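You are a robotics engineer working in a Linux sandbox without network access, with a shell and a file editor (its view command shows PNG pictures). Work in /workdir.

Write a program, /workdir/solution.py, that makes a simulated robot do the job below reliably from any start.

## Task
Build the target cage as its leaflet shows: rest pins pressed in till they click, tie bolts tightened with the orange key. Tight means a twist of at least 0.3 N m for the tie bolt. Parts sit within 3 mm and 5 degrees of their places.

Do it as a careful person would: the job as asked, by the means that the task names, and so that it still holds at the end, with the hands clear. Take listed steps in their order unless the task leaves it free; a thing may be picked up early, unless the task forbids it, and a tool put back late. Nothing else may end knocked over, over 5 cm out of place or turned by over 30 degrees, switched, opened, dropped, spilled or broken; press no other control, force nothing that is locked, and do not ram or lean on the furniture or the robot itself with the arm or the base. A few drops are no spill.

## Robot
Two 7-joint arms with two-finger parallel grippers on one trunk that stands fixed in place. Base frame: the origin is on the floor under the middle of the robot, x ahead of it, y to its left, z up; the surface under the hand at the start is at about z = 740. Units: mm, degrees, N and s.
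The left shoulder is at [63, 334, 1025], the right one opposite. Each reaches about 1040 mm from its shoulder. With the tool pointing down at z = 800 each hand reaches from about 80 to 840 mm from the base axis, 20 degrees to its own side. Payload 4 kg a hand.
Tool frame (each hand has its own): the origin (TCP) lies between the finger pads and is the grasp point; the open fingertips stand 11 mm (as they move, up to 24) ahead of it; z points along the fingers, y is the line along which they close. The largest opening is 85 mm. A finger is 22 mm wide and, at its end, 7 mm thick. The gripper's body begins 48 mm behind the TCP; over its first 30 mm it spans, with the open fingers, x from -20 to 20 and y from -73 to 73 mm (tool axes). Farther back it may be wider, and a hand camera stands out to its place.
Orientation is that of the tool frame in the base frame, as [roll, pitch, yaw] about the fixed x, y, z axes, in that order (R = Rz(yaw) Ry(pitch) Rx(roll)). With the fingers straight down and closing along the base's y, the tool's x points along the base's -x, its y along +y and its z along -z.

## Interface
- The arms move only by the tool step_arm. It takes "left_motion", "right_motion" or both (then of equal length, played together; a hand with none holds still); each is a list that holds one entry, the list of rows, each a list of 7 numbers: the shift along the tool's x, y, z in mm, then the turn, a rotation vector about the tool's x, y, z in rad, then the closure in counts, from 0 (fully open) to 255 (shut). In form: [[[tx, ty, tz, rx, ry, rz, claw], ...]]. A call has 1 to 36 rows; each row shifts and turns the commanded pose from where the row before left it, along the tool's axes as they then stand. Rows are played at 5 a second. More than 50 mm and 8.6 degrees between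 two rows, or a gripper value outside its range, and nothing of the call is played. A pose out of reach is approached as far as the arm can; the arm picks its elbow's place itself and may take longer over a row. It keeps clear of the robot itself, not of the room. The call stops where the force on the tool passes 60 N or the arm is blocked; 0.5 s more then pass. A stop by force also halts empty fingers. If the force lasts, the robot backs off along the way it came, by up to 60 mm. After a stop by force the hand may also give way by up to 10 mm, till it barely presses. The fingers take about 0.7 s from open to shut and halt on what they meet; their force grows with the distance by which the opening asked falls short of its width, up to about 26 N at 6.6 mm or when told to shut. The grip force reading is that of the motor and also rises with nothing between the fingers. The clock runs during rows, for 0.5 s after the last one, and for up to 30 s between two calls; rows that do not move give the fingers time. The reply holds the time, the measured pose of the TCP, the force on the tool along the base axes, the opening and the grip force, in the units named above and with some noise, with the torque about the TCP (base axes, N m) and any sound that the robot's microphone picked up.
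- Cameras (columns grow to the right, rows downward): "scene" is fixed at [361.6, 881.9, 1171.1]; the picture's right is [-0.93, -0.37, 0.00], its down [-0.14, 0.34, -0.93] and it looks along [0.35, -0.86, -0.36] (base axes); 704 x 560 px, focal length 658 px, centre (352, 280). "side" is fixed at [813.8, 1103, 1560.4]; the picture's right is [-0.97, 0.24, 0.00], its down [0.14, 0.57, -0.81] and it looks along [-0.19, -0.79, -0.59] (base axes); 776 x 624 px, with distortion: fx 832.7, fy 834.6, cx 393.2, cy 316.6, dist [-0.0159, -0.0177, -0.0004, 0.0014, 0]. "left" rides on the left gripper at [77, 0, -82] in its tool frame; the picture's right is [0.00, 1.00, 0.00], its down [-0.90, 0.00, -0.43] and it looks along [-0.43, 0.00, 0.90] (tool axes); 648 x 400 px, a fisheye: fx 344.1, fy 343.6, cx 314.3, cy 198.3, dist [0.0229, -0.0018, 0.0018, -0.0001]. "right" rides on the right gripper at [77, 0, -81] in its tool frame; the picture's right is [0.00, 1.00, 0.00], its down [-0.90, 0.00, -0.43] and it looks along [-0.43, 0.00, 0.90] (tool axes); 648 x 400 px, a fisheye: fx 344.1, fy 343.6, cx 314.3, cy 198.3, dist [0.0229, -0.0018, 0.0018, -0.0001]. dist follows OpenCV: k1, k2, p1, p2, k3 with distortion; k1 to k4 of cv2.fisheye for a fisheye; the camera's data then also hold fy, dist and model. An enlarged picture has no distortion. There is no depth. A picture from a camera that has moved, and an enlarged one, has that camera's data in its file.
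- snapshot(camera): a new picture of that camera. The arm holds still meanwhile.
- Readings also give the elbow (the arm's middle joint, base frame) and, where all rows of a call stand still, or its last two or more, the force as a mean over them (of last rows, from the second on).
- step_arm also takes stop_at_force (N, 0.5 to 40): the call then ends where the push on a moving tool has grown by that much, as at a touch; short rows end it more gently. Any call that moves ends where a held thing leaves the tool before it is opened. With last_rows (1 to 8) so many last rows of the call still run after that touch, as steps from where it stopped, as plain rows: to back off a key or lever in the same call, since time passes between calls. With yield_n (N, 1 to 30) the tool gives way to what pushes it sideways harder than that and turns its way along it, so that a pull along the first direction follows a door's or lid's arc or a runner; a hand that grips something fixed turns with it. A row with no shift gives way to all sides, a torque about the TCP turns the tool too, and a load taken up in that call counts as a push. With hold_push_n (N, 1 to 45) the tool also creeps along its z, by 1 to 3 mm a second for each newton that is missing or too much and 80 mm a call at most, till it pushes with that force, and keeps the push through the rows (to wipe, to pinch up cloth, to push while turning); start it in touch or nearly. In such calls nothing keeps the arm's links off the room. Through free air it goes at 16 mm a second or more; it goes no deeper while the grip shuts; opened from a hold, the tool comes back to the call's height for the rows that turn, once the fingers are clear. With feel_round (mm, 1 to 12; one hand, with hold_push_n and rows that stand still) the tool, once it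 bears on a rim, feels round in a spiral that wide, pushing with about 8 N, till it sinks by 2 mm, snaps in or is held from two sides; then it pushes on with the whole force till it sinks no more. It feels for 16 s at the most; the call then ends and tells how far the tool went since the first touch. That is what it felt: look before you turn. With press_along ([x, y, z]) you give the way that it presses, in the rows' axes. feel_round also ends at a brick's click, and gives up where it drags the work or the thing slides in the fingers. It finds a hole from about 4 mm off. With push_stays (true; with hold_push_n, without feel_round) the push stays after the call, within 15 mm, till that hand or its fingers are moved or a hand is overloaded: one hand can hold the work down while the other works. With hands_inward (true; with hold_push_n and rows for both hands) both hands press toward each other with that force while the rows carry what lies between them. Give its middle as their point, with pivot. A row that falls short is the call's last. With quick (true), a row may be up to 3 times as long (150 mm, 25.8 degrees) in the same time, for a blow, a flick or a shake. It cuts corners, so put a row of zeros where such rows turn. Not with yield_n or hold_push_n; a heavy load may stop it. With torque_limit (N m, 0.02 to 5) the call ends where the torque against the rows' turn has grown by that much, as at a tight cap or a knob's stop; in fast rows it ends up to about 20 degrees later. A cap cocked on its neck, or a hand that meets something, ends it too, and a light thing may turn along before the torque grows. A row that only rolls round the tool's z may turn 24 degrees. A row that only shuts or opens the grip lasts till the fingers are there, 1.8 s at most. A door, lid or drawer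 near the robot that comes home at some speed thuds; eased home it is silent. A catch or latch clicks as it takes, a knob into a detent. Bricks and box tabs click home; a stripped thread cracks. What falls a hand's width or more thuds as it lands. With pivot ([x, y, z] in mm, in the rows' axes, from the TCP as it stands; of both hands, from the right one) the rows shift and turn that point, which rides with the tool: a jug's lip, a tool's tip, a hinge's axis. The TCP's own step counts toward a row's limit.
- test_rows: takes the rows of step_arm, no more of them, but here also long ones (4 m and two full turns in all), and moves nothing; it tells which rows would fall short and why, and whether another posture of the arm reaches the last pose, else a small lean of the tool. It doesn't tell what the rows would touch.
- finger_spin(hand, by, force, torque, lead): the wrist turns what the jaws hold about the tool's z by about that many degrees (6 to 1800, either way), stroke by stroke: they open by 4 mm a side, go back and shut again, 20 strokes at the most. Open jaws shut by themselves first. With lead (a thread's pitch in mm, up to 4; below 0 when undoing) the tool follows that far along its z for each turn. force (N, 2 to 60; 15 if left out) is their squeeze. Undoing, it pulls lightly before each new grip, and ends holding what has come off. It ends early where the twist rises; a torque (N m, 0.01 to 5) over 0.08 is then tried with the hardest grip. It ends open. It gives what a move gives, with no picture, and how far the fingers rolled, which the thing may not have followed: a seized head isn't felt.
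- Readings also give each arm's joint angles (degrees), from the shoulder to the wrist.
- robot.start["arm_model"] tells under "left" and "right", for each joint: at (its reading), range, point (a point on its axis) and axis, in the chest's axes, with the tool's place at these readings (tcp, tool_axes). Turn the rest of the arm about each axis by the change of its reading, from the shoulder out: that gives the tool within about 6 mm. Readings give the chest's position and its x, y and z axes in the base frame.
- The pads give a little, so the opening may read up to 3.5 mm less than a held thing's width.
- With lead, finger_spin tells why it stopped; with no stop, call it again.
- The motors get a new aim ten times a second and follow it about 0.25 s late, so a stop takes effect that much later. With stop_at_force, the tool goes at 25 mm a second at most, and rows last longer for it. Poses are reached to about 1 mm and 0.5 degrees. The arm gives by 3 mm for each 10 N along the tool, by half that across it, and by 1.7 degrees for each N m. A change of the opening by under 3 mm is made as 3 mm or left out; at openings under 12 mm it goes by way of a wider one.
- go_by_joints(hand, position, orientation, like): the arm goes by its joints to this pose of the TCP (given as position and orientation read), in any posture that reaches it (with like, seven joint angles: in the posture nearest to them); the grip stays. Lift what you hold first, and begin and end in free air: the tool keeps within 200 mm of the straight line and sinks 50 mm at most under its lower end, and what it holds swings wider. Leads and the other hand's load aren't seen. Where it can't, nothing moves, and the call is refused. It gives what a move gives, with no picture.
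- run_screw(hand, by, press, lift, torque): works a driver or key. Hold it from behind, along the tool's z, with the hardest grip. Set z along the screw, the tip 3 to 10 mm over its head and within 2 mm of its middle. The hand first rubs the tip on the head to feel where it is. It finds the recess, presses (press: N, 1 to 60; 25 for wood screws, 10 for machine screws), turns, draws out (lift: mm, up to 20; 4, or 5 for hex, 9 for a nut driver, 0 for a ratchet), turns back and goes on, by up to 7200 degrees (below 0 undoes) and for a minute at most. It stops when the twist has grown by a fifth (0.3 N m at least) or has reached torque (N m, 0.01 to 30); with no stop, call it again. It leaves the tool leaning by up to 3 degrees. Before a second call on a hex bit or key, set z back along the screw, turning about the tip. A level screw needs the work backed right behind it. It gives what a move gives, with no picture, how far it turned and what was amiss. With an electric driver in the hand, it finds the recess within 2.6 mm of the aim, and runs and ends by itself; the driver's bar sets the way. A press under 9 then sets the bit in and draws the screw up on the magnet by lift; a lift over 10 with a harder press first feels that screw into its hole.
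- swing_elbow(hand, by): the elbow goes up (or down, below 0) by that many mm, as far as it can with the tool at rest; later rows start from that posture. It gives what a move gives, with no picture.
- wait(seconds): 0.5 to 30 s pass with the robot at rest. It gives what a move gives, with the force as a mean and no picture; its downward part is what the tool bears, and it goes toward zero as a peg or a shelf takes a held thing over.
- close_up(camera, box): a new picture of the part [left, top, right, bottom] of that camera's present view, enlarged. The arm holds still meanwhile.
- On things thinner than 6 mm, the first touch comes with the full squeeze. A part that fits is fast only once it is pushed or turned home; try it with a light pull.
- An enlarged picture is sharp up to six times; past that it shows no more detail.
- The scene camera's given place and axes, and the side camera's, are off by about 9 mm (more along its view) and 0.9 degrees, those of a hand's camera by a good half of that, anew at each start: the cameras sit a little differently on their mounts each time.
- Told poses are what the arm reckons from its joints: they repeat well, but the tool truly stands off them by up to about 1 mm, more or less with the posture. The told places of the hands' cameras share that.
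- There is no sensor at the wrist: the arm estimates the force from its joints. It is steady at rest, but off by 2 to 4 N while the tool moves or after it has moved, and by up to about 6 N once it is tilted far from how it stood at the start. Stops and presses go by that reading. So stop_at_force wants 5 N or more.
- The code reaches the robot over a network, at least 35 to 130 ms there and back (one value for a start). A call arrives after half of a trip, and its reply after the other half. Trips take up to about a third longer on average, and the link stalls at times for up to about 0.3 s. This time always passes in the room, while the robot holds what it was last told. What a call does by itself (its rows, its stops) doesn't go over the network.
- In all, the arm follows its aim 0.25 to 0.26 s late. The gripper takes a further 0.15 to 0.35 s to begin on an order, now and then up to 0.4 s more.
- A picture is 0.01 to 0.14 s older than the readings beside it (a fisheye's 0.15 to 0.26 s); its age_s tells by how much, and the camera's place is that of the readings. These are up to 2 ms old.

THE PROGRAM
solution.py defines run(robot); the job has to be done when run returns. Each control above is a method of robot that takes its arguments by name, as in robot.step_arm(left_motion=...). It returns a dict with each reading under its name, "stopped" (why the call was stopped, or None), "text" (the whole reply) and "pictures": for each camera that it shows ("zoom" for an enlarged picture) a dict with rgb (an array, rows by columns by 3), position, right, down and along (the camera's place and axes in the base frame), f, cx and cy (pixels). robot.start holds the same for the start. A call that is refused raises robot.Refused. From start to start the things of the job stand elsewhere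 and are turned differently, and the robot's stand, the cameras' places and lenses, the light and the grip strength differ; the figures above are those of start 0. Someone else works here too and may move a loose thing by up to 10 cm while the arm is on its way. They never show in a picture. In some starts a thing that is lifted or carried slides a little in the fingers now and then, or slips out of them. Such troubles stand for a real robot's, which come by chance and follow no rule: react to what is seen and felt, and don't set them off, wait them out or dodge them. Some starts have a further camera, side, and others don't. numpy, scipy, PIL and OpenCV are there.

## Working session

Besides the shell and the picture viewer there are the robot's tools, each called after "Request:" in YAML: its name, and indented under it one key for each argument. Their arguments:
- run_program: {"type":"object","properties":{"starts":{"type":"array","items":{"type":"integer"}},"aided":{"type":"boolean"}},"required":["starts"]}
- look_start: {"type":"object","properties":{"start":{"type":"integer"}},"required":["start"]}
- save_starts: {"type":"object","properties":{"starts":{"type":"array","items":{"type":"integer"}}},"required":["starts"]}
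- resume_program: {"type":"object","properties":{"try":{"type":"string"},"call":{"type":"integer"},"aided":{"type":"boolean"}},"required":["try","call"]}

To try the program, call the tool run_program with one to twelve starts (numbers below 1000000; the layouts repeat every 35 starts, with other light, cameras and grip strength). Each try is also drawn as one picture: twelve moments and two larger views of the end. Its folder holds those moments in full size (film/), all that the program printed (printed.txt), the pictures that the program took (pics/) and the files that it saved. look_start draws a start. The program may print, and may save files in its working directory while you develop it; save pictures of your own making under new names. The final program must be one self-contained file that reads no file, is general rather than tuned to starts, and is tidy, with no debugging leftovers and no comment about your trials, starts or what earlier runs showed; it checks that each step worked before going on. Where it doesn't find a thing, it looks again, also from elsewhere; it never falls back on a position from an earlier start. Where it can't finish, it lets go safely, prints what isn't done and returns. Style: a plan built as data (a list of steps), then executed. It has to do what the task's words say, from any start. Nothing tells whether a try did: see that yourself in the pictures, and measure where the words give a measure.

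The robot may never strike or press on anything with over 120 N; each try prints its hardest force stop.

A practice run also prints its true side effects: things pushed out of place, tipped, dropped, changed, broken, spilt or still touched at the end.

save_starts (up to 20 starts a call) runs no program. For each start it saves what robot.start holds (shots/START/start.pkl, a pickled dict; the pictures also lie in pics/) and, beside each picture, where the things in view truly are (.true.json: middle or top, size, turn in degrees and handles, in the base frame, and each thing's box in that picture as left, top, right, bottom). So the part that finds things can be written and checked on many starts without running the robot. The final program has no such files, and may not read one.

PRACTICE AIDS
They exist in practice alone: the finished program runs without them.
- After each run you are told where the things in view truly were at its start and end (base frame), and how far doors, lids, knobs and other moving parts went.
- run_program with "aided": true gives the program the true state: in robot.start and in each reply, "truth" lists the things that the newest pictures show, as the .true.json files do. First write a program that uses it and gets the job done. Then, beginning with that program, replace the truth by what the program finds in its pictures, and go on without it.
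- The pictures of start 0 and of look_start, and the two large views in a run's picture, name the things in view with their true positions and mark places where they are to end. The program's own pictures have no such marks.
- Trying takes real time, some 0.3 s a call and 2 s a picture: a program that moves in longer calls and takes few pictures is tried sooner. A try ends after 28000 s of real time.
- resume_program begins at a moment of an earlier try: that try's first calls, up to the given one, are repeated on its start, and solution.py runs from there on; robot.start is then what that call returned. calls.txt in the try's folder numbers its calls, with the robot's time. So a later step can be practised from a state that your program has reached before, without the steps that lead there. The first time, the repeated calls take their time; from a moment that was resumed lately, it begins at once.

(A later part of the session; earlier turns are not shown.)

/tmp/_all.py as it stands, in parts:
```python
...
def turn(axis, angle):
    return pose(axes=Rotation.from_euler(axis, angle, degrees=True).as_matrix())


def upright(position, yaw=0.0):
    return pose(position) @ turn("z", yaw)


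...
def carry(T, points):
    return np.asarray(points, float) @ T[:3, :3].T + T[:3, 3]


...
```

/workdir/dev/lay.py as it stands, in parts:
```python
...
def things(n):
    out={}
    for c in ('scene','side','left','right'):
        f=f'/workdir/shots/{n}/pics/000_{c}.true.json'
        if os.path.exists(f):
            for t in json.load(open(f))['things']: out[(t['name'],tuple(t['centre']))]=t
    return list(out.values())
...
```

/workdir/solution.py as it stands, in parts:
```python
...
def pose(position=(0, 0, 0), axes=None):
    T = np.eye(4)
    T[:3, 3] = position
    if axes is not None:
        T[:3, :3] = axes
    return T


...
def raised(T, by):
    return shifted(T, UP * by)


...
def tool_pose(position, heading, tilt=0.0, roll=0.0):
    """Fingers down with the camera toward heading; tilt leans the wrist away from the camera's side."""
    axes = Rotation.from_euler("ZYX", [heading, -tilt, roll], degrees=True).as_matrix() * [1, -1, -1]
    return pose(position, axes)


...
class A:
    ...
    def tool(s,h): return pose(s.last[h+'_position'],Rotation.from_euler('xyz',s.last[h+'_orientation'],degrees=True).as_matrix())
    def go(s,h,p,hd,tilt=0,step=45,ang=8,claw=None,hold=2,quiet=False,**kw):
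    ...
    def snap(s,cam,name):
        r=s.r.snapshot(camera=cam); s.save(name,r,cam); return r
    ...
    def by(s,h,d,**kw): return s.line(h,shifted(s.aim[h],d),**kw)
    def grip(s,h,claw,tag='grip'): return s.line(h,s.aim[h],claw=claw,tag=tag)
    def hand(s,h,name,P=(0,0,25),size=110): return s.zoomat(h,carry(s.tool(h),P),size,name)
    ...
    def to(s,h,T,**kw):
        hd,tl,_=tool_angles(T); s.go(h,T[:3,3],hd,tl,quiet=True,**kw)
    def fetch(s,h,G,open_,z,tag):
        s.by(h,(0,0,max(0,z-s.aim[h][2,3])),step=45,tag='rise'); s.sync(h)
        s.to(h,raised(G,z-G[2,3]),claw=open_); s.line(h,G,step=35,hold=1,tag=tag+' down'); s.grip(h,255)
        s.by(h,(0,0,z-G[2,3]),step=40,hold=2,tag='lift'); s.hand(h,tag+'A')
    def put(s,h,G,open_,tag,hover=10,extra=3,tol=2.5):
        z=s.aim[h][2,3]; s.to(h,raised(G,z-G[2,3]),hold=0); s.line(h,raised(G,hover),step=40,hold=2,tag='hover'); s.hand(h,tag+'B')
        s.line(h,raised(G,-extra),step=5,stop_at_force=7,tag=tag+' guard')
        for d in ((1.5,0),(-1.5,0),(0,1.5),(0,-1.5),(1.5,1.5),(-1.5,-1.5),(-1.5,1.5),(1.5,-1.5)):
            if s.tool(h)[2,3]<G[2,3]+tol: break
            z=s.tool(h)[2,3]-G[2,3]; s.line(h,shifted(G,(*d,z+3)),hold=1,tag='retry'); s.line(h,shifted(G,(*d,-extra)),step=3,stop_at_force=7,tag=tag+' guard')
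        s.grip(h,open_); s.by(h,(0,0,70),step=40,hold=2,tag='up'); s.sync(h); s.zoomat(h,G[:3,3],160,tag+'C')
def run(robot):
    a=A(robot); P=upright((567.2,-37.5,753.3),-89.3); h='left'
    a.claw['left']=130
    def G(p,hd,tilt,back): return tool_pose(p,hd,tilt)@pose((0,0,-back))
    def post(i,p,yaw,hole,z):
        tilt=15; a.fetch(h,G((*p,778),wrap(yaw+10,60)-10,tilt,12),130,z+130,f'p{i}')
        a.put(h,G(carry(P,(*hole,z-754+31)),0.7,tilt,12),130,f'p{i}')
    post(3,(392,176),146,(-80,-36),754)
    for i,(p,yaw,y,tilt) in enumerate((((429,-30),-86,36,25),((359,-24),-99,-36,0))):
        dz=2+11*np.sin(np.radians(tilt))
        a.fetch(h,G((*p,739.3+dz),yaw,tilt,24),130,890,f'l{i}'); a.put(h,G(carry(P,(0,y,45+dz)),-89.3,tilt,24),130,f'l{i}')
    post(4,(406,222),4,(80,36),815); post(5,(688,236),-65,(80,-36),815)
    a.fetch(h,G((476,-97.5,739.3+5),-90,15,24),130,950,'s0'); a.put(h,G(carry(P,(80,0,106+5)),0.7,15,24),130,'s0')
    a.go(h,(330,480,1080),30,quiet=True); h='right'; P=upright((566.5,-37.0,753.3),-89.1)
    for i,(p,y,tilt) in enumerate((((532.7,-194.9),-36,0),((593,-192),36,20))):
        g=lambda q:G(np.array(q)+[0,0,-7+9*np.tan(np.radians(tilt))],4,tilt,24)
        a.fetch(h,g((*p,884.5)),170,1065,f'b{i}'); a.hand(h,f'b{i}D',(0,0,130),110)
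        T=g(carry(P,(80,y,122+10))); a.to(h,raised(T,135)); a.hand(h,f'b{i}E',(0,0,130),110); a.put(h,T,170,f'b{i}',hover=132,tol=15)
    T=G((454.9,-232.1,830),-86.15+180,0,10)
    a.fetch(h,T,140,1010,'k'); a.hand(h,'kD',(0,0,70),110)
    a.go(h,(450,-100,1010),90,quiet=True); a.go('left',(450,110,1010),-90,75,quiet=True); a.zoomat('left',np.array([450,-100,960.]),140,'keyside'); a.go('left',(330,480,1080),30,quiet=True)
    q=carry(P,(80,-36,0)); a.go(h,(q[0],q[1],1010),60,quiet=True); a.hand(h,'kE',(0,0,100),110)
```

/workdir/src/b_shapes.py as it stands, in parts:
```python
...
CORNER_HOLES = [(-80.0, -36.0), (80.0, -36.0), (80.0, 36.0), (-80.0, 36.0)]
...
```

View /workdir/v/a.png

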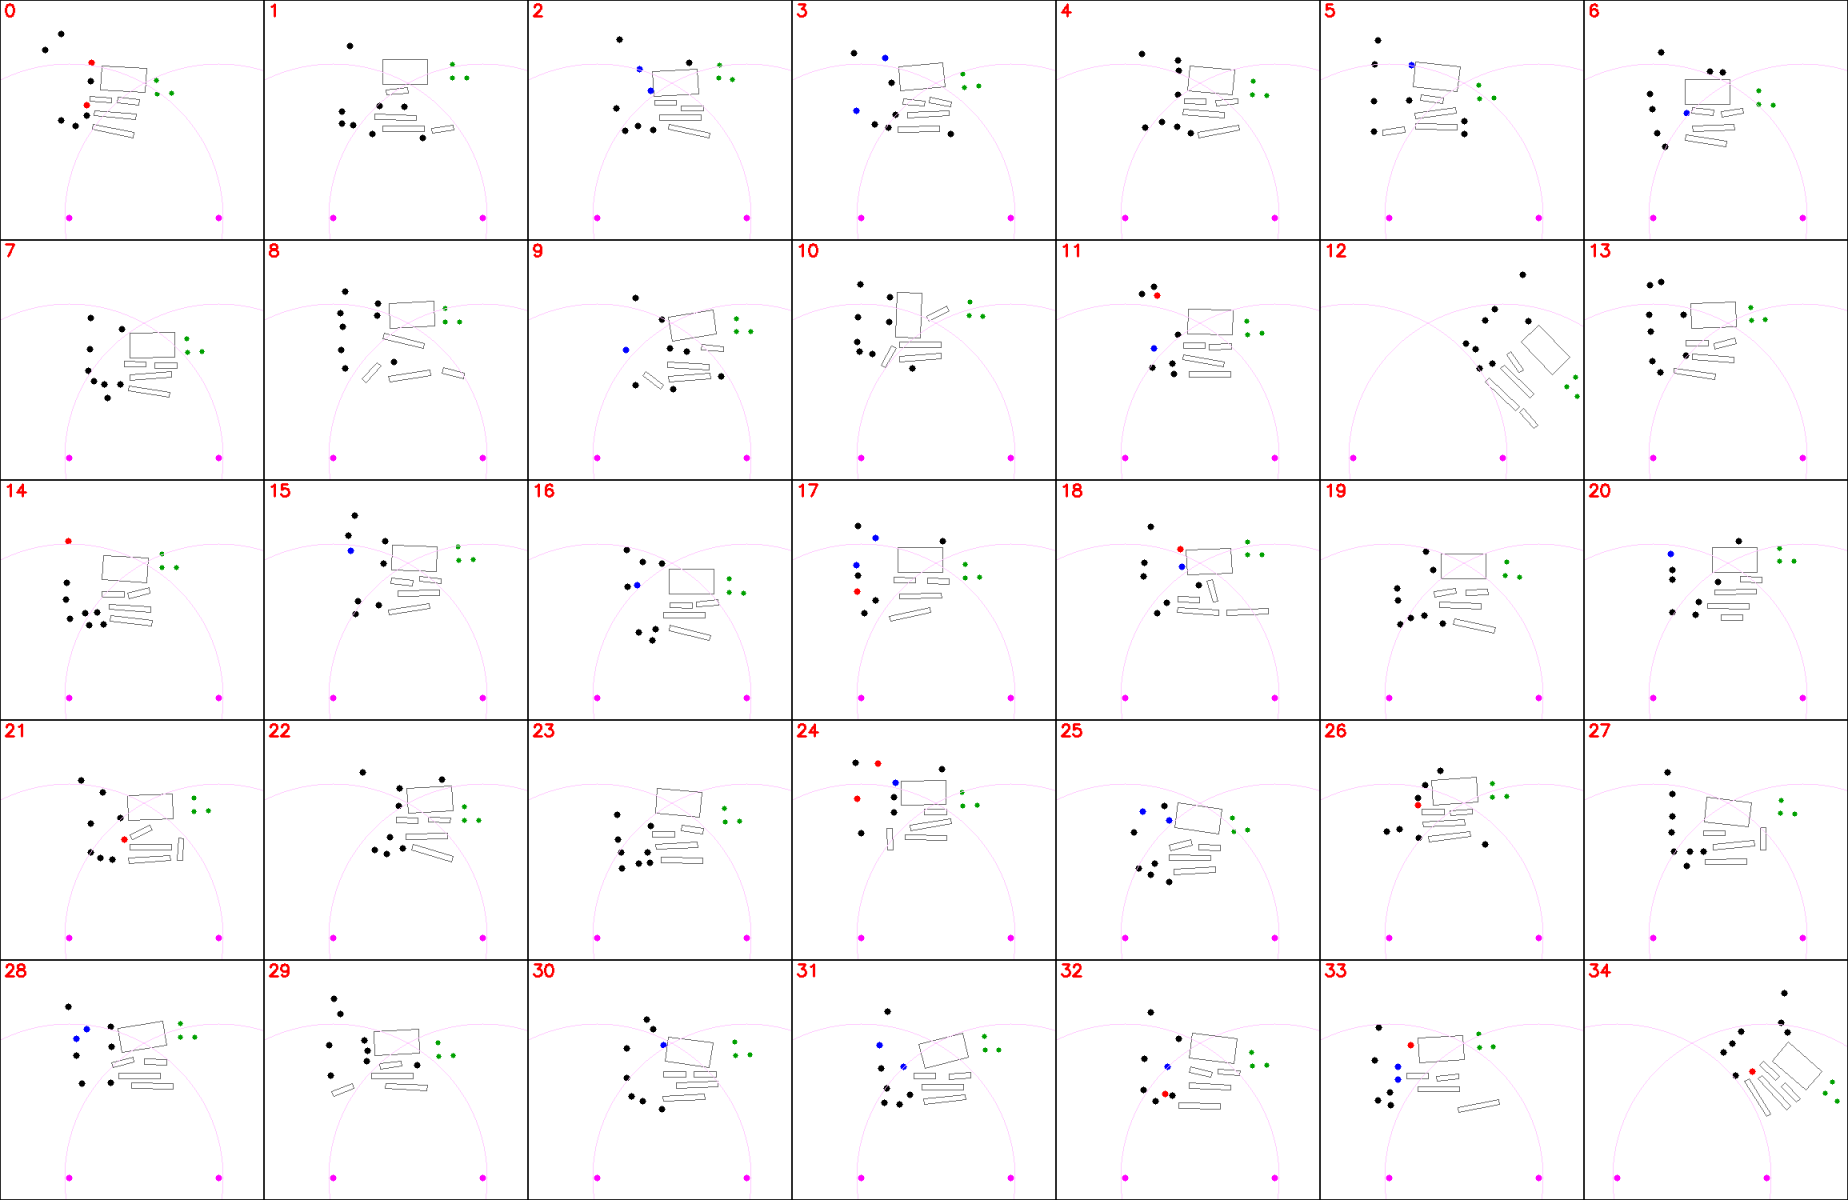

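```bash
cd /workdir; tail -n 42 runs/009_start7/printed.txt | cut -c1-220; tail -n 22 runs/009_start7/calls.txt
```

```text
retry [602.6, -117.5, 867.0] e [ 0.  -0.4 -0.6] F [-0.2, -0.6, -0.1] M [0.03, -0.12, -0.04] w 22.0 44.1   dt 0.9
p4 guard [602.7, -117.3, 864.6] e [ 0.1 -0.2 10.7] F [0.7, -0.3, 1.8] M [-0.01, -0.05, -0.09] w 22.0 43.6 stopped in row 5 (left hand): the force on the tool changed by as much  dt 1.5
retry [598.7, -117.3, 867.7] e [-0.9 -0.2  0.1] F [0.8, -1.3, -1.2] M [0.28, -0.15, -0.05] w 22.0 43.8   dt 1.0
p4 guard [599.1, -117.4, 857.5] e [-0.5 -0.3  3.6] F [-0.9, -0.7, 4.6] M [0.17, -0.13, 0.24] w 22.0 44.2   dt 1.6
grip [598.8, -117.1, 853.9] e [-0.8 -0.   0. ] F [-0.4, -0.8, 2.06] M [0.11, -0.12, -0.16] w 42.5 0.1   dt 1.1
up [599.3, -116.8, 924.0] e [-0.3  0.3  0.1] F [0.45, -0.87, 0.19] M [0.19, -0.04, -0.08] w 42.0 0.0   dt 1.4
rise [599.3, -117.6, 944.5] e [-0.3 -0.5 -0.5] F [-0.2, -0.7, -0.9] M [0.14, -0.13, -0.05] w 42.0 0.1   dt 0.8
p5 down [684.7, 236.5, 789.8] e [-0.2  0.2  0.2] F [-0.7, -0.1, -0.5] M [0.07, -0.27, -0.11] w 42.0 0.2   dt 1.7
grip [684.6, 236.7, 789.6] e [-0.3  0.4  0. ] F [-0.67, -0.11, -0.51] M [0.09, -0.29, -0.13] w 22.0 43.7   dt 1.7
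lift [684.8, 236.1, 945.2] e [-0.1 -0.2  0.2] F [-0.13, -0.8, -0.13] M [0.06, -0.19, -0.01] w 22.0 44.1   dt 1.7
hover [528.9, -117.8, 867.8] e [-0.2  0.2  0.9] F [0.04, -0.79, -0.92] M [0.1, 0.04, -0.2] w 22.0 43.4   dt 2.1
p5 guard [528.9, -118.0, 857.7] e [-0.2 -0.   3.8] F [-2.1, 1.2, 4.3] M [0.05, -0.2, 0.1] w 22.0 44.2   dt 1.3
grip [528.7, -118.0, 857.7] e [-0.4 -0.   3.8] F [-0.75, -0.06, -0.11] M [-0.03, -0.29, 0.09] w 42.0 0.0   dt 1.6
up [529.2, -118.3, 924.6] e [ 0.1 -0.3  0.7] F [0.05, -0.51, -0.05] M [0.17, -0.08, -0.02] w 42.0 0.0   dt 1.3
rise [529.3, -118.1, 949.6] e [ 0.2 -0.1 -0.4] F [-0.8, -1.4, -0.2] M [0.26, -0.34, 0.02] w 42.0 0.1   dt 0.9
s0 down [478.1, -92.7, 794.0] e [ 2.1 -1.4 26.5] F [-12.4, 7.8, 39.5] M [0.55, -1.97, 0.63] w 42.5 1.0   dt 2.0
grip [478.8, -97.6, 795.0] e [ 2.8 -6.3 27.5] F [-7.92, 4.7, 39.58] M [1.04, -1.17, 0.27] w 0.0 35.0   dt 1.8
lift [476.2, -90.8, 950.8] e [0.2 0.5 0.8] F [0.29, -1.8, 0.47] M [0.27, -0.08, -0.03] w 0.0 35.8   dt 2.0
hover [562.3, -116.6, 897.7] e [0.3 1.  0.2] F [0.4, -1.22, 0.68] M [0.1, 0.0, 0.05] w 0.0 35.5   dt 1.4
s0 guard [562.5, -116.6, 884.7] e [0.5 1.  0.2] F [-0.1, -0.8, 0.7] M [0.09, -0.09, 0.12] w 0.0 35.3   dt 1.2
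grip [562.4, -116.7, 885.0] e [0.4 0.9 0.5] F [-0.15, -0.83, 0.66] M [0.08, -0.11, 0.12] w 42.0 0.1   dt 1.4
up [562.4, -116.8, 955.4] e [0.4 0.8 0.9] F [0.42, -1.1, 0.21] M [0.24, -0.17, -0.02] w 42.0 0.1   dt 1.4
rise [330.6, -480.4, 1080.2] e [ 0.  -0.1 -0.1] F [-1.32, -1.53, -0.11] M [0.21, -0.2, 0.0] w 85.2 0.0   dt 0.8
b0 down [532.7, -195.0, 901.1] e [ 0.  -0.1 -0.4] F [0.2, -0.6, 0.9] M [0.18, 0.0, -0.01] w 28.5 0.1   dt 1.8
grip [532.5, -194.9, 901.2] e [-0.2  0.  -0.3] F [0.48, -0.35, 1.19] M [0.18, 0.06, -0.02] w 13.2 43.9   dt 1.4
lift [532.7, -195.2, 1065.2] e [ 0.  -0.3  0.2] F [-0.39, -0.64, 0.18] M [0.06, -0.03, 0.0] w 13.2 44.0   dt 1.9
hover [531.2, -117.7, 1034.5] e [-0.6 -0.1  0.2] F [0.06, -0.4, 1.01] M [-0.01, 0.03, 0.15] w 13.2 43.8   dt 1.2
b0 guard [531.6, -118.2, 905.9] e [-0.2 -0.6  6.6] F [-0.6, -0.5, 2.7] M [0.17, -0.03, 0.24] w 13.2 43.9 stopped in row 27 (right hand): the force on the tool changed by as mu  dt 6.2
grip [531.6, -118.2, 905.8] e [ 0.   0.  -0.1] F [-0.37, -0.38, 2.11] M [0.18, -0.03, 0.25] w 28.5 0.0   dt 1.2
up [531.7, -117.4, 975.7] e [ 0.1  0.8 -0.2] F [-0.1, -0.55, 1.81] M [0.08, 0.01, -0.16] w 28.5 0.0   dt 1.3
rise [531.6, -117.4, 1064.7] e [ 0.   0.8 -0.3] F [-0.3, 0.7, -1.3] M [-0.12, -0.09, -0.06] w 28.5 0.1   dt 1.1
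b1 down [584.7, -192.0, 903.3] e [-0.1  0.6 -0. ] F [1.0, 0.7, 1.6] M [-0.11, 0.08, -0.1] w 28.5 0.0   dt 1.9
grip [584.8, -192.1, 903.2] e [-0.   0.5 -0.1] F [0.99, 0.66, 1.5] M [-0.12, 0.09, -0.12] w 11.5 43.8   dt 1.3
lift [585.1, -191.7, 1065.3] e [0.3 0.9 0.3] F [1.08, 0.7, 0.45] M [-0.1, 0.23, -0.14] w 11.5 43.5   dt 2.0
hover [595.8, -116.1, 1035.7] e [ 0.2  0.9 -0.4] F [1.04, 0.98, 1.18] M [-0.24, 0.12, -0.02] w 11.5 44.1   dt 1.2
b1 guard [596.2, -117.6, 907.8] e [ 0.6 -0.6  6.7] F [2.7, -1.0, 1.4] M [-0.11, 0.12, 0.04] w 11.2 43.9 stopped in row 27 (right hand): the force on the tool changed by as mu  dt 6.2
grip [595.3, -116.0, 907.5] e [-0.9  1.6 -0.3] F [1.97, -0.18, 1.1] M [0.03, 0.07, 0.05] w 28.5 0.1   dt 1.2
up [595.7, -116.6, 977.6] e [-0.5  1.  -0.2] F [0.35, 0.95, 0.81] M [-0.17, 0.19, -0.12] w 28.5 0.1   dt 1.4
rise [596.5, -116.7, 1009.3] e [ 0.3  0.9 -0.7] F [1.4, 0.5, 0.0] M [-0.11, 0.16, -0.13] w 28.5 0.0   dt 0.8
k down [454.2, -230.3, 839.5] e [-0.7  1.8 -0.5] F [-1.3, 0.7, 1.4] M [-0.16, -0.2, 0.12] w 38.5 0.1   dt 1.7
grip [454.2, -230.4, 839.7] e [-0.7  1.7 -0.3] F [-1.35, 0.68, 1.51] M [-0.15, -0.19, 0.11] w 16.0 43.1   dt 1.4
lift [454.4, -231.0, 1009.9] e [-0.5  1.1 -0.1] F [-1.03, -0.02, -0.01] M [-0.09, -0.21, -0.13] w 16.0 44.0   dt 1.9
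159 210.8 s step_arm
160 210.8 s close_up
161 211.6 s step_arm
162 212.8 s step_arm
163 212.8 s close_up
164 219.0 s step_arm
165 220.2 s step_arm
166 221.6 s step_arm
167 221.6 s close_up
168 222.4 s step_arm
169 225.8 s step_arm
170 227.5 s step_arm
171 228.9 s step_arm
172 230.8 s step_arm
173 230.9 s close_up
174 231.0 s close_up
175 232.6 s step_arm
176 237.2 s step_arm
177 237.3 s close_up
178 242.0 s step_arm
179 243.7 s step_arm
180 243.8 s close_up
```

View /workdir/runs/009_start7/film.png

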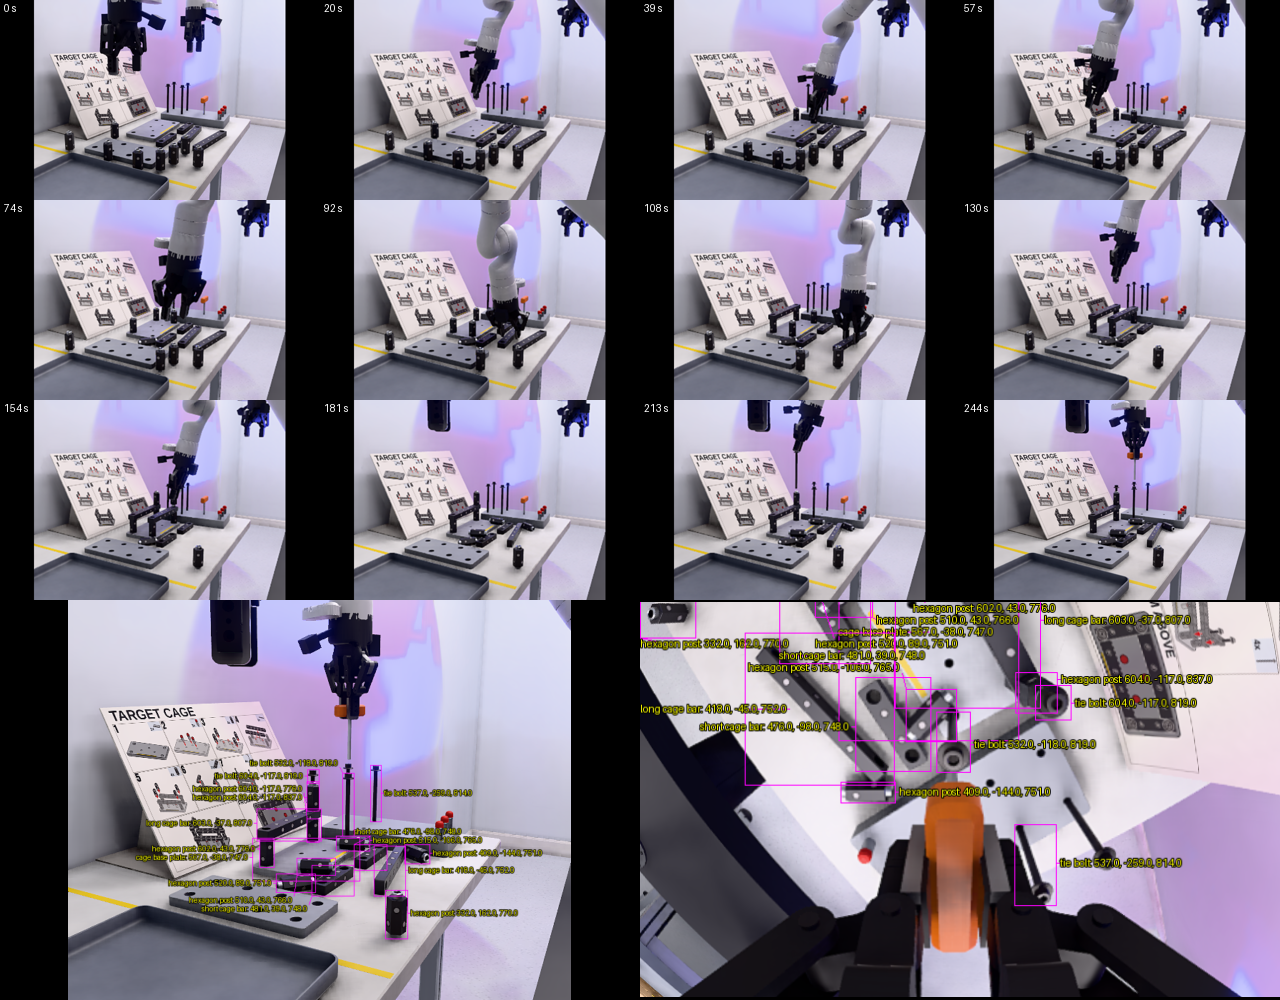

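```bash
cd /workdir; python - <<'EOF'
s=open('solution.py').read()
i=s.index('def run(robot):')
open('dev/base_old.py','w').write(s[:i])
EOF
cat > dev/e4.py <<'EOF'
def run(robot):
    a=A(robot); h='right'; a.claw[h]=255; a.claw['left']=130
    def screw(tag,**kw):
        t0=a.last['t']; t=time.time(); a.last=robot.run_screw(hand=h,**kw); print(tag,'dt',a.last['t']-t0,'real',time.time()-t); print('\n'.join(l for l in a.last['text'].split('\n') if not l.startswith(('left','chest')))); print({k:v for k,v in a.last.items() if k not in robot.start}); a.aim[h]=a.tool(h)
    a.go(h,(531.6,-118,991),60)
    screw('one',by=1500,press=10,lift=5,torque=0.5)
    a.hand(h,'s1',(0,0,100),140); a.snap('scene','sc1')
    a.by(h,(0,0,20),hold=2,tag='up'); a.go(h,(603.6,-117,1010),60); a.go(h,(603.6,-117,991),60)
    screw('two',by=1500,press=10,lift=5,torque=0.5)
    a.hand(h,'s2',(0,0,100),140)
    print(robot.test_rows(right_motion=[[[0,0,-300,0,0,0,255],[0,0,-300,0,0,0,255]]])['text'])
    print(robot.test_rows(right_motion=[[[0,0,-30,0,0,0,255],[0,0,0,0,0,2.5,255],[0,0,0,0,0,2.5,255]]])['text'])
    print(robot.test_rows(right_motion=[[[0,0,-30,0,0,0,255],[0,0,0,0,0,-2.5,255],[0,0,0,0,0,-2.5,255]]])['text'])
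EOF
cat dev/base_old.py dev/e4.py > solution.py
```

```text
(no output)
```

Request:
resume_program:
  try: "runs/009_start7"
  call: 180

```text
start 7: the program ran to its end; ended at 245 s after 12 calls; force stops 0; side effects: none; picture: runs/010_start7/film.png
truly, at the start (base frame, mm): cage base plate middle [567.0, -38.0, 747.0], turned -89.0 degrees; hexagon post middle [406.0, 222.0, 770.0], turned 4.0 degrees; hexagon post middle [637.0, 97.0, 770.0], turned -26.0 degrees; hexagon post middle [391.0, 104.0, 770.0], turned -167.0 degrees; hexagon post middle [332.0, 162.0, 770.0], turned 140.0 degrees; hexagon post middle [548.0, 241.0, 770.0], turned -174.0 degrees; hexagon post middle [451.0, 250.0, 770.0], turned -85.0 degrees; hexagon post middle [392.0, 176.0, 770.0], turned 146.0 degrees; hexagon post middle [688.0, 236.0, 770.0], turned -65.0 degrees; long cage bar middle [359.0, -24.0, 748.0], turned -99.0 degrees; short cage bar middle [476.0, -98.0, 748.0], turned -90.0 degrees; long cage bar middle [429.0, -30.0, 748.0], turned -86.0 degrees; short cage bar middle [481.0, 39.0, 748.0], turned -91.0 degrees; tie bolt middle [533.0, -195.0, 814.0], turned -86.0 degrees; tie bolt middle [537.0, -259.0, 814.0], turned -86.0 degrees; tie bolt middle [593.0, -192.0, 814.0], turned -86.0 degrees
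truly, at the end (base frame, mm): cage base plate middle [567.0, -38.0, 747.0], turned -89.0 degrees; hexagon post middle [604.0, -117.0, 837.0], turned 1.0 degrees; hexagon post middle [508.0, -114.0, 766.0], turned 85.0 degrees; hexagon post middle [604.0, -117.0, 776.0], turned -179.0 degrees; hexagon post middle [332.0, 162.0, 770.0], turned 140.0 degrees; hexagon post middle [602.0, 42.0, 776.0], turned -179.0 degrees; hexagon post middle [520.0, 89.0, 751.0], turned -40.0 degrees; hexagon post middle [516.0, 48.0, 766.0], turned -89.0 degrees; hexagon post middle [409.0, -142.0, 751.0], turned -109.0 degrees; long cage bar middle [469.0, -38.0, 768.0], turned -95.0 degrees; short cage bar middle [476.0, -98.0, 748.0], turned -89.0 degrees; long cage bar middle [603.0, -38.0, 807.0], turned -89.0 degrees; short cage bar middle [481.0, 39.0, 748.0], turned -91.0 degrees; tie bolt middle [598.0, -153.0, 755.0], turned 76.0 degrees; tie bolt middle [537.0, -259.0, 814.0], turned -86.0 degrees; tie bolt middle [593.0, -191.0, 814.0], turned -87.0 degrees
go right [ 531.6 -118.   991. ] 60 0 err [-0.4  0.2  0.2] [ 0.1 -0.2 -0. ] F [-0.7, 2.2, 1.0] 0.0 None t 240.7 q [-1.1, 38.4, -47.8, 74.3, 28.0, 78.9, 14.6] 1.1
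one dt 0.10000000000002274 real 0.17036032676696777
t: 240.8
right_position: [531.2, -117.8, 991.2]
right_orientation: [179.9, -0.2, 60.0]
right_force: [-0.7, 2.2, 1.0]
right_torque: [-0.25, -0.06, 0.09]
right_grip_width: 0.0
right_finger_force: 35.0
right_joint angles: [-1.1, 38.4, -47.8, 74.3, 28.0, 78.9, 14.6]
right_elbow: [317.0, -343.0, 1356.9]
turned: 0.0
stopped: shut, and nothing is held
{'turned': 0.0}
up [531.8, -117.3, 1010.7] e [ 0.6  0.5 -0.5] F [-0.26, 1.35, -0.21] M [-0.32, 0.07, -0.03] w 0.0 35.1   dt 1.3
go right [ 603.6 -117.  1010. ] 60 0 err [ 0.4  0.3 -0.5] [0.1 0.  0.1] F [-1.2, 0.9, 0.3] 0.0 None t 243.5 q [3.9, 46.3, -44.3, 53.9, 30.2, 89.4, 21.9] 1.2
go right [ 603.6 -117.   991. ] 60 0 err [ 0.2  0.5 -0.6] [0.1 0.  0.1] F [0.0, 0.1, -0.3] 0.0 None t 244.6 q [3.4, 46.8, -44.0, 56.7, 30.4, 86.4, 21.1] 1.0
two dt 0.09999999999999432 real 0.1568889617919922
t: 244.7
right_position: [603.8, -116.5, 990.5]
right_orientation: [-179.9, -0.1, 60.1]
right_force: [0.0, 0.2, -0.3]
right_torque: [-0.06, 0.13, 0.07]
right_grip_width: 0.0
right_finger_force: 34.9
right_joint angles: [3.4, 46.8, -44.0, 56.7, 30.4, 86.4, 21.1]
right_elbow: [363.0, -319.2, 1316.1]
turned: 0.0
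stopped: shut, and nothing is held
{'turned': 0.0}
right hand would fall short: row 1, 2 (row 1: joint 6 at its end (1 is at the shoulder); short by 138.0 mm and 0.0 degrees; no clear posture reaches the last pose from here)
right hand would fall short: row 3 (row 3: joint 6, 7 at its end (1 is at the shoulder); short by 2.0 mm and 37.0 degrees; another posture of the arm reaches the last pose)
right hand would fall short: row 3 (row 3: joint 6, 7 at its end (1 is at the shoulder); short by 1.0 mm and 115.0 degrees; another posture of the arm reaches the last pose)
```

View /workdir/runs/010_start7/film.png

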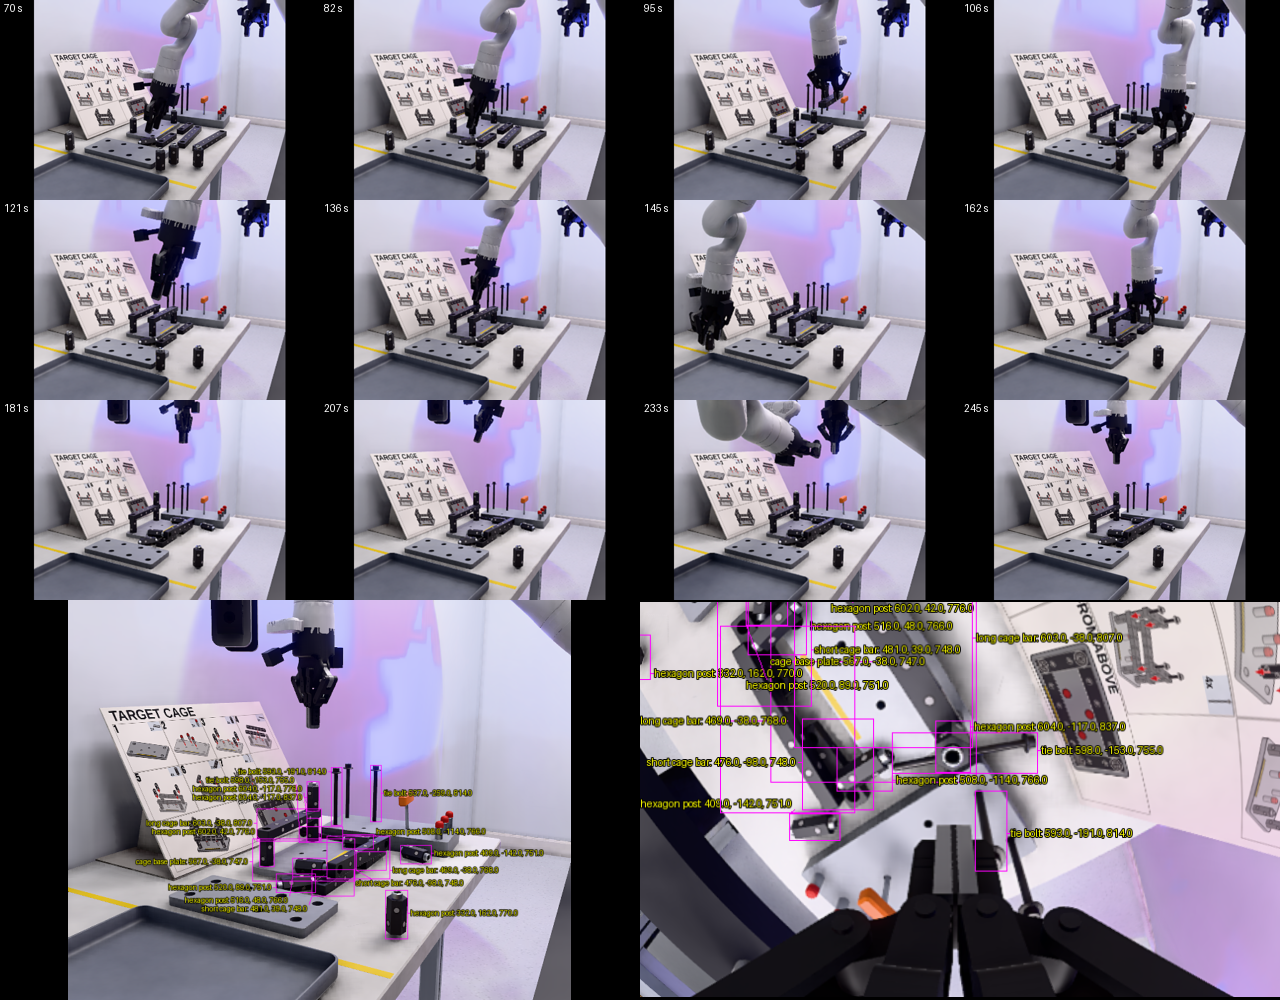

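```bash
cd /workdir; cat runs/010_start7/calls.txt | tail -n 40 | tr '\n' ';'; grep -n "" runs/009_start7/printed.txt | sed -n 1,30p | cut -c1-60; cat runs/009_start7/calls.txt | sed -n 60,150p | tr '\n' ';'
```

```text
153 200.1 s step_arm;154 201.9 s step_arm;155 203.0 s step_arm;156 205.0 s step_arm;157 205.1 s close_up;158 205.2 s close_up;159 206.6 s step_arm;160 206.6 s close_up;161 207.4 s step_arm;162 208.6 s step_arm;163 208.6 s close_up;164 214.6 s step_arm;165 215.9 s step_arm;166 217.3 s step_arm;167 217.4 s close_up;168 218.2 s step_arm;169 221.5 s step_arm;170 223.3 s step_arm;171 224.6 s step_arm;172 226.6 s step_arm;173 226.7 s close_up;174 226.7 s close_up;175 228.3 s step_arm;176 233.0 s step_arm;177 233.0 s close_up;178 237.8 s step_arm;179 239.5 s step_arm;180 239.6 s close_up;181 240.7 s step_arm;182 240.8 s run_screw;183 240.9 s close_up;184 240.9 s snapshot;185 242.1 s step_arm;186 243.5 s step_arm;187 244.6 s step_arm;188 244.7 s run_screw;189 244.8 s close_up;190 244.8 s test_rows;191 244.9 s test_rows;192 244.9 s test_rows;1:rise [526.8, 42.2, 883.6] e [ 0.   0.3 -0.4] F [0.4, -0.6,
2:p3 down [389.2, 177.8, 789.0] e [-0.2  0.1 -0.6] F [0.1, -
3:grip [389.2, 177.8, 789.2] e [-0.2  0.1 -0.4] F [0.07, -2.
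4:lift [389.4, 177.9, 884.3] e [-0.   0.2  0.3] F [-0.5, -1.
5:hover [526.7, 42.7, 805.7] e [-0.4  0.7 -0.2] F [0.47, -0.
6:p3 guard [526.9, 42.2, 796.4] e [-0.2  0.2  3.5] F [1.1, -
7:grip [526.9, 42.2, 796.4] e [0. 0. 0.] F [1.21, -1.7, 0.87
8:up [527.2, 42.5, 866.5] e [0.3 0.3 0.1] F [-0.05, -1.26, 0
9:rise [526.5, 41.9, 889.9] e [-0.4 -0.3 -0.1] F [0.2, -0.5,
10:l0 down [428.4, -19.2, 767.1] e [ 0.1  0.7 -0.6] F [0.0, 
11:grip [428.4, -19.3, 767.3] e [ 0.1  0.6 -0.4] F [0.08, -1
12:lift [428.1, -19.8, 889.4] e [-0.2  0.1 -0.6] F [-0.51, -
13:hover [602.9, -26.9, 836.0] e [-0.2  0.  -0.7] F [-0.2, -
14:l0 guard [602.9, -26.8, 826.3] e [-0.2  0.1  2.6] F [-1.5
15:grip [602.8, -26.7, 826.3] e [-0.3  0.2  2.6] F [0.12, -1
16:up [603.0, -26.8, 893.8] e [-0.1  0.1  0.1] F [-0.9, -1.0
17:rise [602.9, -26.7, 893.3] e [-0.2  0.2 -0.4] F [-0.89, -
18:l1 down [358.9, -23.7, 764.3] e [-0.1  0.3 -1. ] F [0.8, 
19:grip [358.9, -23.7, 764.5] e [-0.1  0.3 -0.8] F [0.8, -0.
20:lift [358.9, -23.7, 889.1] e [-0.1  0.3 -0.9] F [0.52, 0.
21:hover [530.7, -37.6, 833.7] e [-0.5  0.3 -0.6] F [0.66, -
22:l1 guard [530.8, -37.7, 823.5] e [-0.4  0.2  2.2] F [0.7,
23:grip [530.8, -37.7, 823.4] e [ 0.   0.  -0.1] F [0.69, -1
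24:up [531.3, -37.3, 894.3] e [0.5 0.4 0.8] F [0.45, -0.89, 
25:rise [531.2, -37.7, 944.6] e [ 0.4  0.  -0.4] F [0.5, -1.
26:p4 down [402.0, 221.1, 789.5] e [-0.9 -0.7 -0.1] F [0.8, 
27:grip [402.2, 221.1, 789.6] e [-0.7 -0.7  0. ] F [0.85, -1
28:lift [402.7, 221.6, 945.0] e [-0.2 -0.2  0. ] F [0.03, -0
29:hover [602.4, -116.6, 866.7] e [ 1.3  0.5 -0.2] F [0.09, 
30:p4 guard [603.2, -116.4, 864.6] e [ 2.1  0.7 10.7] F [0.8
60 81.9 s step_arm;61 82.0 s close_up;62 83.5 s step_arm;63 84.6 s step_arm;64 86.0 s step_arm;65 86.1 s close_up;66 86.8 s step_arm;67 90.0 s step_arm;68 91.5 s step_arm;69 93.4 s step_arm;70 95.2 s step_arm;71 95.2 s close_up;72 96.6 s step_arm;73 98.0 s step_arm;74 98.0 s close_up;75 99.2 s step_arm;76 101.2 s step_arm;77 102.6 s step_arm;78 102.6 s close_up;79 103.4 s step_arm;80 105.6 s step_arm;81 107.1 s step_arm;82 108.3 s step_arm;83 110.0 s step_arm;84 110.1 s close_up;85 111.7 s step_arm;86 113.0 s step_arm;87 113.1 s close_up;88 114.5 s step_arm;89 116.0 s step_arm;90 117.4 s step_arm;91 117.5 s close_up;92 118.5 s step_arm;93 121.8 s step_arm;94 123.6 s step_arm;95 125.4 s step_arm;96 127.2 s step_arm;97 127.2 s close_up;98 129.8 s step_arm;99 131.2 s step_arm;100 131.2 s close_up;101 132.6 s step_arm;102 133.5 s step_arm;103 135.0 s step_arm;104 136.0 s step_arm;105 137.6 s step_arm;106 138.7 s step_arm;107 140.1 s step_arm;108 140.1 s close_up;109 140.9 s step_arm;110 143.7 s step_arm;111 145.4 s step_arm;112 147.1 s step_arm;113 148.8 s step_arm;114 148.9 s close_up;115 152.0 s step_arm;116 154.1 s step_arm;117 154.2 s close_up;118 155.4 s step_arm;119 157.0 s step_arm;120 158.3 s step_arm;121 158.4 s close_up;122 159.2 s step_arm;123 162.5 s step_arm;124 164.5 s step_arm;125 166.3 s step_arm;126 168.3 s step_arm;127 168.4 s close_up;128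 171.3 s step_arm;129 172.7 s step_arm;130 172.8 s close_up;131 173.9 s step_arm;132 175.3 s step_arm;133 176.7 s step_arm;134 176.7 s close_up;135 180.7 s step_arm;136 181.5 s step_arm;137 184.0 s step_arm;138 185.8 s step_arm;139 187.2 s step_arm;140 189.1 s step_arm;141 189.2 s close_up;142 189.2 s close_up;143 190.6 s step_arm;144 190.7 s close_up;145 191.4 s step_arm;146 192.6 s step_arm;147 192.7 s close_up;148 198.8 s step_arm;149 200.0 s step_arm;150 201.3 s step_arm;
```

```bash
cd /workdir/dev; cat > t3.py <<'EOF'
from lay import *
SL,SR=np.array([63,334.]),np.array([63,-334.])
for n in range(35):
    th=things(n); P=[t for t in th if 'plate' in t['name']][0]; T=upright(P['centre'],P['yaw'])
    B=carry(T,np.c_[CORNER_HOLES,np.zeros(4)])[:,:2]
    bs=[t for t in th if 'bolt' in t['name']]; ax=bs[0]['yaw']+90; R=turn('z',ax)[:2,:2]
    loc=np.array([b['centre'][:2] for b in bs])@R; key=R@np.array([loc[:,0].min()-80,(loc[:,1].max()+loc[:,1].min())/2])
    d=lambda S,p:np.linalg.norm(p-S,axis=-1)
    fw=-R[:,0]
    need=lambda f:next((k for k in range(0,400,5) if f(B+k*fw)<=665),999)
    print(n,P['centre'][:2],int(P['yaw']),'R',np.sort(d(SR,B)).round().astype(int),'L',np.sort(d(SL,B)).round().astype(int),'key',key.round(),'keyL',int(d(SL,key)),'drag R',need(lambda b:d(SR,b).max()),'L',need(lambda b:d(SL,b).max()),'both',need(lambda b:np.minimum(d(SL,b),d(SR,b)).max()))
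EOF
python t3.py
```

```text
0 [682.0, 91.0] -93 R [675 736 776 829] L [609 662 679 727] key [537. -92.] keyL 636 drag R 220 L 75 both 75
1 [715.0, 14.0] -90 R [672 738 750 810] L [661 729 734 796] key [ 607. -229.] keyL 782 drag R 180 L 160 both 80
2 [665.0, -17.0] -87 R [617 685 687 749] L [625 689 716 772] key [ 604. -232.] keyL 782 drag R 110 L 130 both 25
3 [693.0, 63.0] -85 R [678 745 754 815] L [619 685 698 757] key [ 569. -168.] keyL 712 drag R 180 L 120 both 90
4 [676.0, -50.0] -95 R [607 673 690 748] L [657 724 733 794] key [ 532. -259.] keyL 755 drag R 105 L 160 both 65
5 [693.0, 123.0] -96 R [699 756 809 859] L [616 652 688 720] key [ 516. -106.] keyL 631 drag R 260 L 65 both 65
6 [626.0, 92.0] -90 R [630 692 731 784] L [551 618 621 680] key [ 488. -168.] keyL 657 drag R 175 L 20 both 20
7 [567.0, -38.0] -89 R [516 583 599 657] L [551 612 652 705] key [ 455. -233.] keyL 688 drag R 0 L 60 both 0
8 [701.0, -18.0] -87 R [650 716 719 779] L [658 722 745 803] key [ 589. -197.] keyL 747 drag R 140 L 175 both 65
9 [654.0, -92.0] -81 R [589 628 661 696] L [647 703 764 811] key [ 545. -318.] keyL 811 drag R 35 L 200 both 35
10 [701.0, 122.0] 178 R [699 747 829 870] L [586 608 741 759] key [ 616. -174.] keyL 751 drag R 290 L 100 both 100
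11 [670.0, -46.0] -91 R [607 674 681 742] L [646 711 732 790] key [ 536. -252.] keyL 752 drag R 90 L 180 both 55
12 [545.0, -524.0] -136 R [456 525 526 587] L [ 932  973 1002 1041] key [ 300. -586.] keyL 949 drag R 0 L 999 both 0
13 [701.0, 65.0] 92 R [683 749 766 825] L [629 697 699 761] key [ 598. -141.] keyL 715 drag R 200 L 120 both 95
14 [638.0, 84.0] -94 R [633 692 740 791] L [570 626 640 691] key [ 563. -110.] keyL 668 drag R 180 L 30 both 30
15 [686.0, -28.0] -92 R [627 694 706 765] L [653 720 732 792] key [ 597. -261.] keyL 799 drag R 120 L 170 both 65
16 [583.0, -88.0] -90 R [512 580 584 645] L [593 653 697 749] key [ 452. -288.] keyL 733 drag R 0 L 120 both 0
17 [678.0, 70.0] -90 R [663 727 755 811] L [608 673 677 736] key [ 520. -164.] keyL 675 drag R 195 L 85 both 70
18 [671.0, -41.0] -88 R [613 680 681 742] L [642 705 734 790] key [ 620. -246.] keyL 803 drag R 95 L 165 both 45
19 [649.0, 1.0] -90 R [606 672 689 748] L [605 671 688 747] key [ 526. -206.] keyL 711 drag R 115 L 95 both 10
20 [678.0, -30.0] -90 R [621 688 695 756] L [645 710 730 788] key [ 592. -264.] keyL 798 drag R 110 L 160 both 50
21 [646.0, -29.0] -88 R [594 662 666 727] L [614 678 707 763] key [ 548. -257.] keyL 765 drag R 75 L 130 both 15
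22 [680.0, -98.0] -87 R [605 657 676 722] L [677 737 779 832] key [ 508. -282.] keyL 759 drag R 70 L 230 both 70
23 [667.0, -30.0] -95 R [606 670 693 750] L [640 708 713 775] key [ 502. -272.] keyL 748 drag R 100 L 150 both 50
24 [711.0, 55.0] -89 R [687 752 770 829] L [642 711 711 773] key [ 573. -157.] keyL 707 drag R 205 L 130 both 95
25 [596.0, 7.0] 82 R [555 614 663 713] L [563 630 632 693] key [ 462. -191.] keyL 659 drag R 60 L 40 both 0
26 [718.0, 42.0] -86 R [690 758 763 824] L [650 717 728 788] key [ 613. -163.] keyL 741 drag R 195 L 150 both 100
27 [624.0, 1.0] -97 R [577 638 679 732] L [590 657 659 720] key [ 536. -261.] keyL 760 drag R 90 L 70 both 0
28 [693.0, 7.0] -81 R [659 714 729 780] L [635 697 733 787] key [ 610. -197.] keyL 762 drag R 145 L 150 both 70
29 [668.0, 50.0] 93 R [648 714 730 789] L [601 668 680 740] key [ 528. -175.] keyL 689 drag R 155 L 95 both 55
30 [624.0, -76.0] -98 R [546 611 636 693] L [628 694 706 766] key [ 530. -323.] keyL 805 drag R 35 L 155 both 35
31 [631.0, -35.0] -76 R [592 632 663 699] L [595 648 716 761] key [ 553. -251.] keyL 763 drag R 45 L 125 both 0
32 [641.0, -59.0] -97 R [569 634 658 715] L [633 700 709 769] key [ 483. -269.] keyL 735 drag R 60 L 150 both 45
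33 [638.0, 102.0] -86 R [649 713 740 797] L [555 624 629 690] key [ 566. -101.] keyL 665 drag R 185 L 30 both 30
34 [561.0, -470.0] -131 R [453 521 526 586] L [ 890  939  960 1006] key [ 358. -576.] keyL 956 drag R 0 L 999 both 0
```

```bash
cd /workdir; cat > dev/e4.py <<'EOF'
def run(robot):
    a=A(robot); h='right'; P=upright((566.5,-37.0,753.3),-89.1)
    def G(p,hd,tilt,back): return tool_pose(p,hd,tilt)@pose((0,0,-back))
    def screw(tag,**kw):
        t0=a.last['t']; t=time.time(); a.last=robot.run_screw(hand=h,**kw); print(tag,'dt',a.last['t']-t0,'real',time.time()-t); print(' | '.join(l for l in a.last['text'].split('\n') if not l.startswith(('left','chest')))); a.aim[h]=a.tool(h)
    a.go('left',(330,480,1080),30,quiet=True)
    a.go(h,(500,-200,1065),90,quiet=True)
    for i,(p,y,tilt) in enumerate((((532.7,-194.9),-36,0),((593,-192),36,0))):
        g=lambda q:G(np.array(q)+[0,0,-7],4,tilt,24)
        a.fetch(h,g((*p,884.5)),170,1065,f'b{i}')
        T=g(carry(P,(80,y,122+10))); a.to(h,raised(T,135)); a.put(h,T,170,f'b{i}',hover=20,tol=15)
    T=G((455.3,-232.1,830),-86.15+180,0,5)
    a.fetch(h,T,140,1010,'k'); a.hand(h,'kD',(0,0,70),110)
    a.go(h,(531.6,-118,1010),60); a.go(h,(531.6,-118,986),60); a.hand(h,'s0',(0,0,100),140)
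    screw('one',by=720,press=10,lift=5,torque=0.45)
    a.hand(h,'s1',(0,0,100),140)
    screw('two',by=3600,press=10,lift=5,torque=0.45)
    a.hand(h,'s2',(0,0,100),140)
    a.by(h,(0,0,25),hold=2,tag='up'); a.go(h,(455.3,-232.1,1010),93.85); a.put(h,T,140,'kb',hover=35,tol=10)
    a.go(h,(500,-200,1000),4); q=carry(P,(80,36,0)); a.go(h,(q[0],q[1],1000),4,claw=170); a.go(h,(q[0],q[1],900),4); a.grip(h,255)
    for k in range(4): a.by(h,(-25,0,0),step=8,hold=2,tag='drag')
    a.grip(h,170); a.by(h,(0,0,80),hold=2,tag='up')
EOF
cat dev/base_old.py dev/e4.py > solution.py
```

```text
(no output)
```

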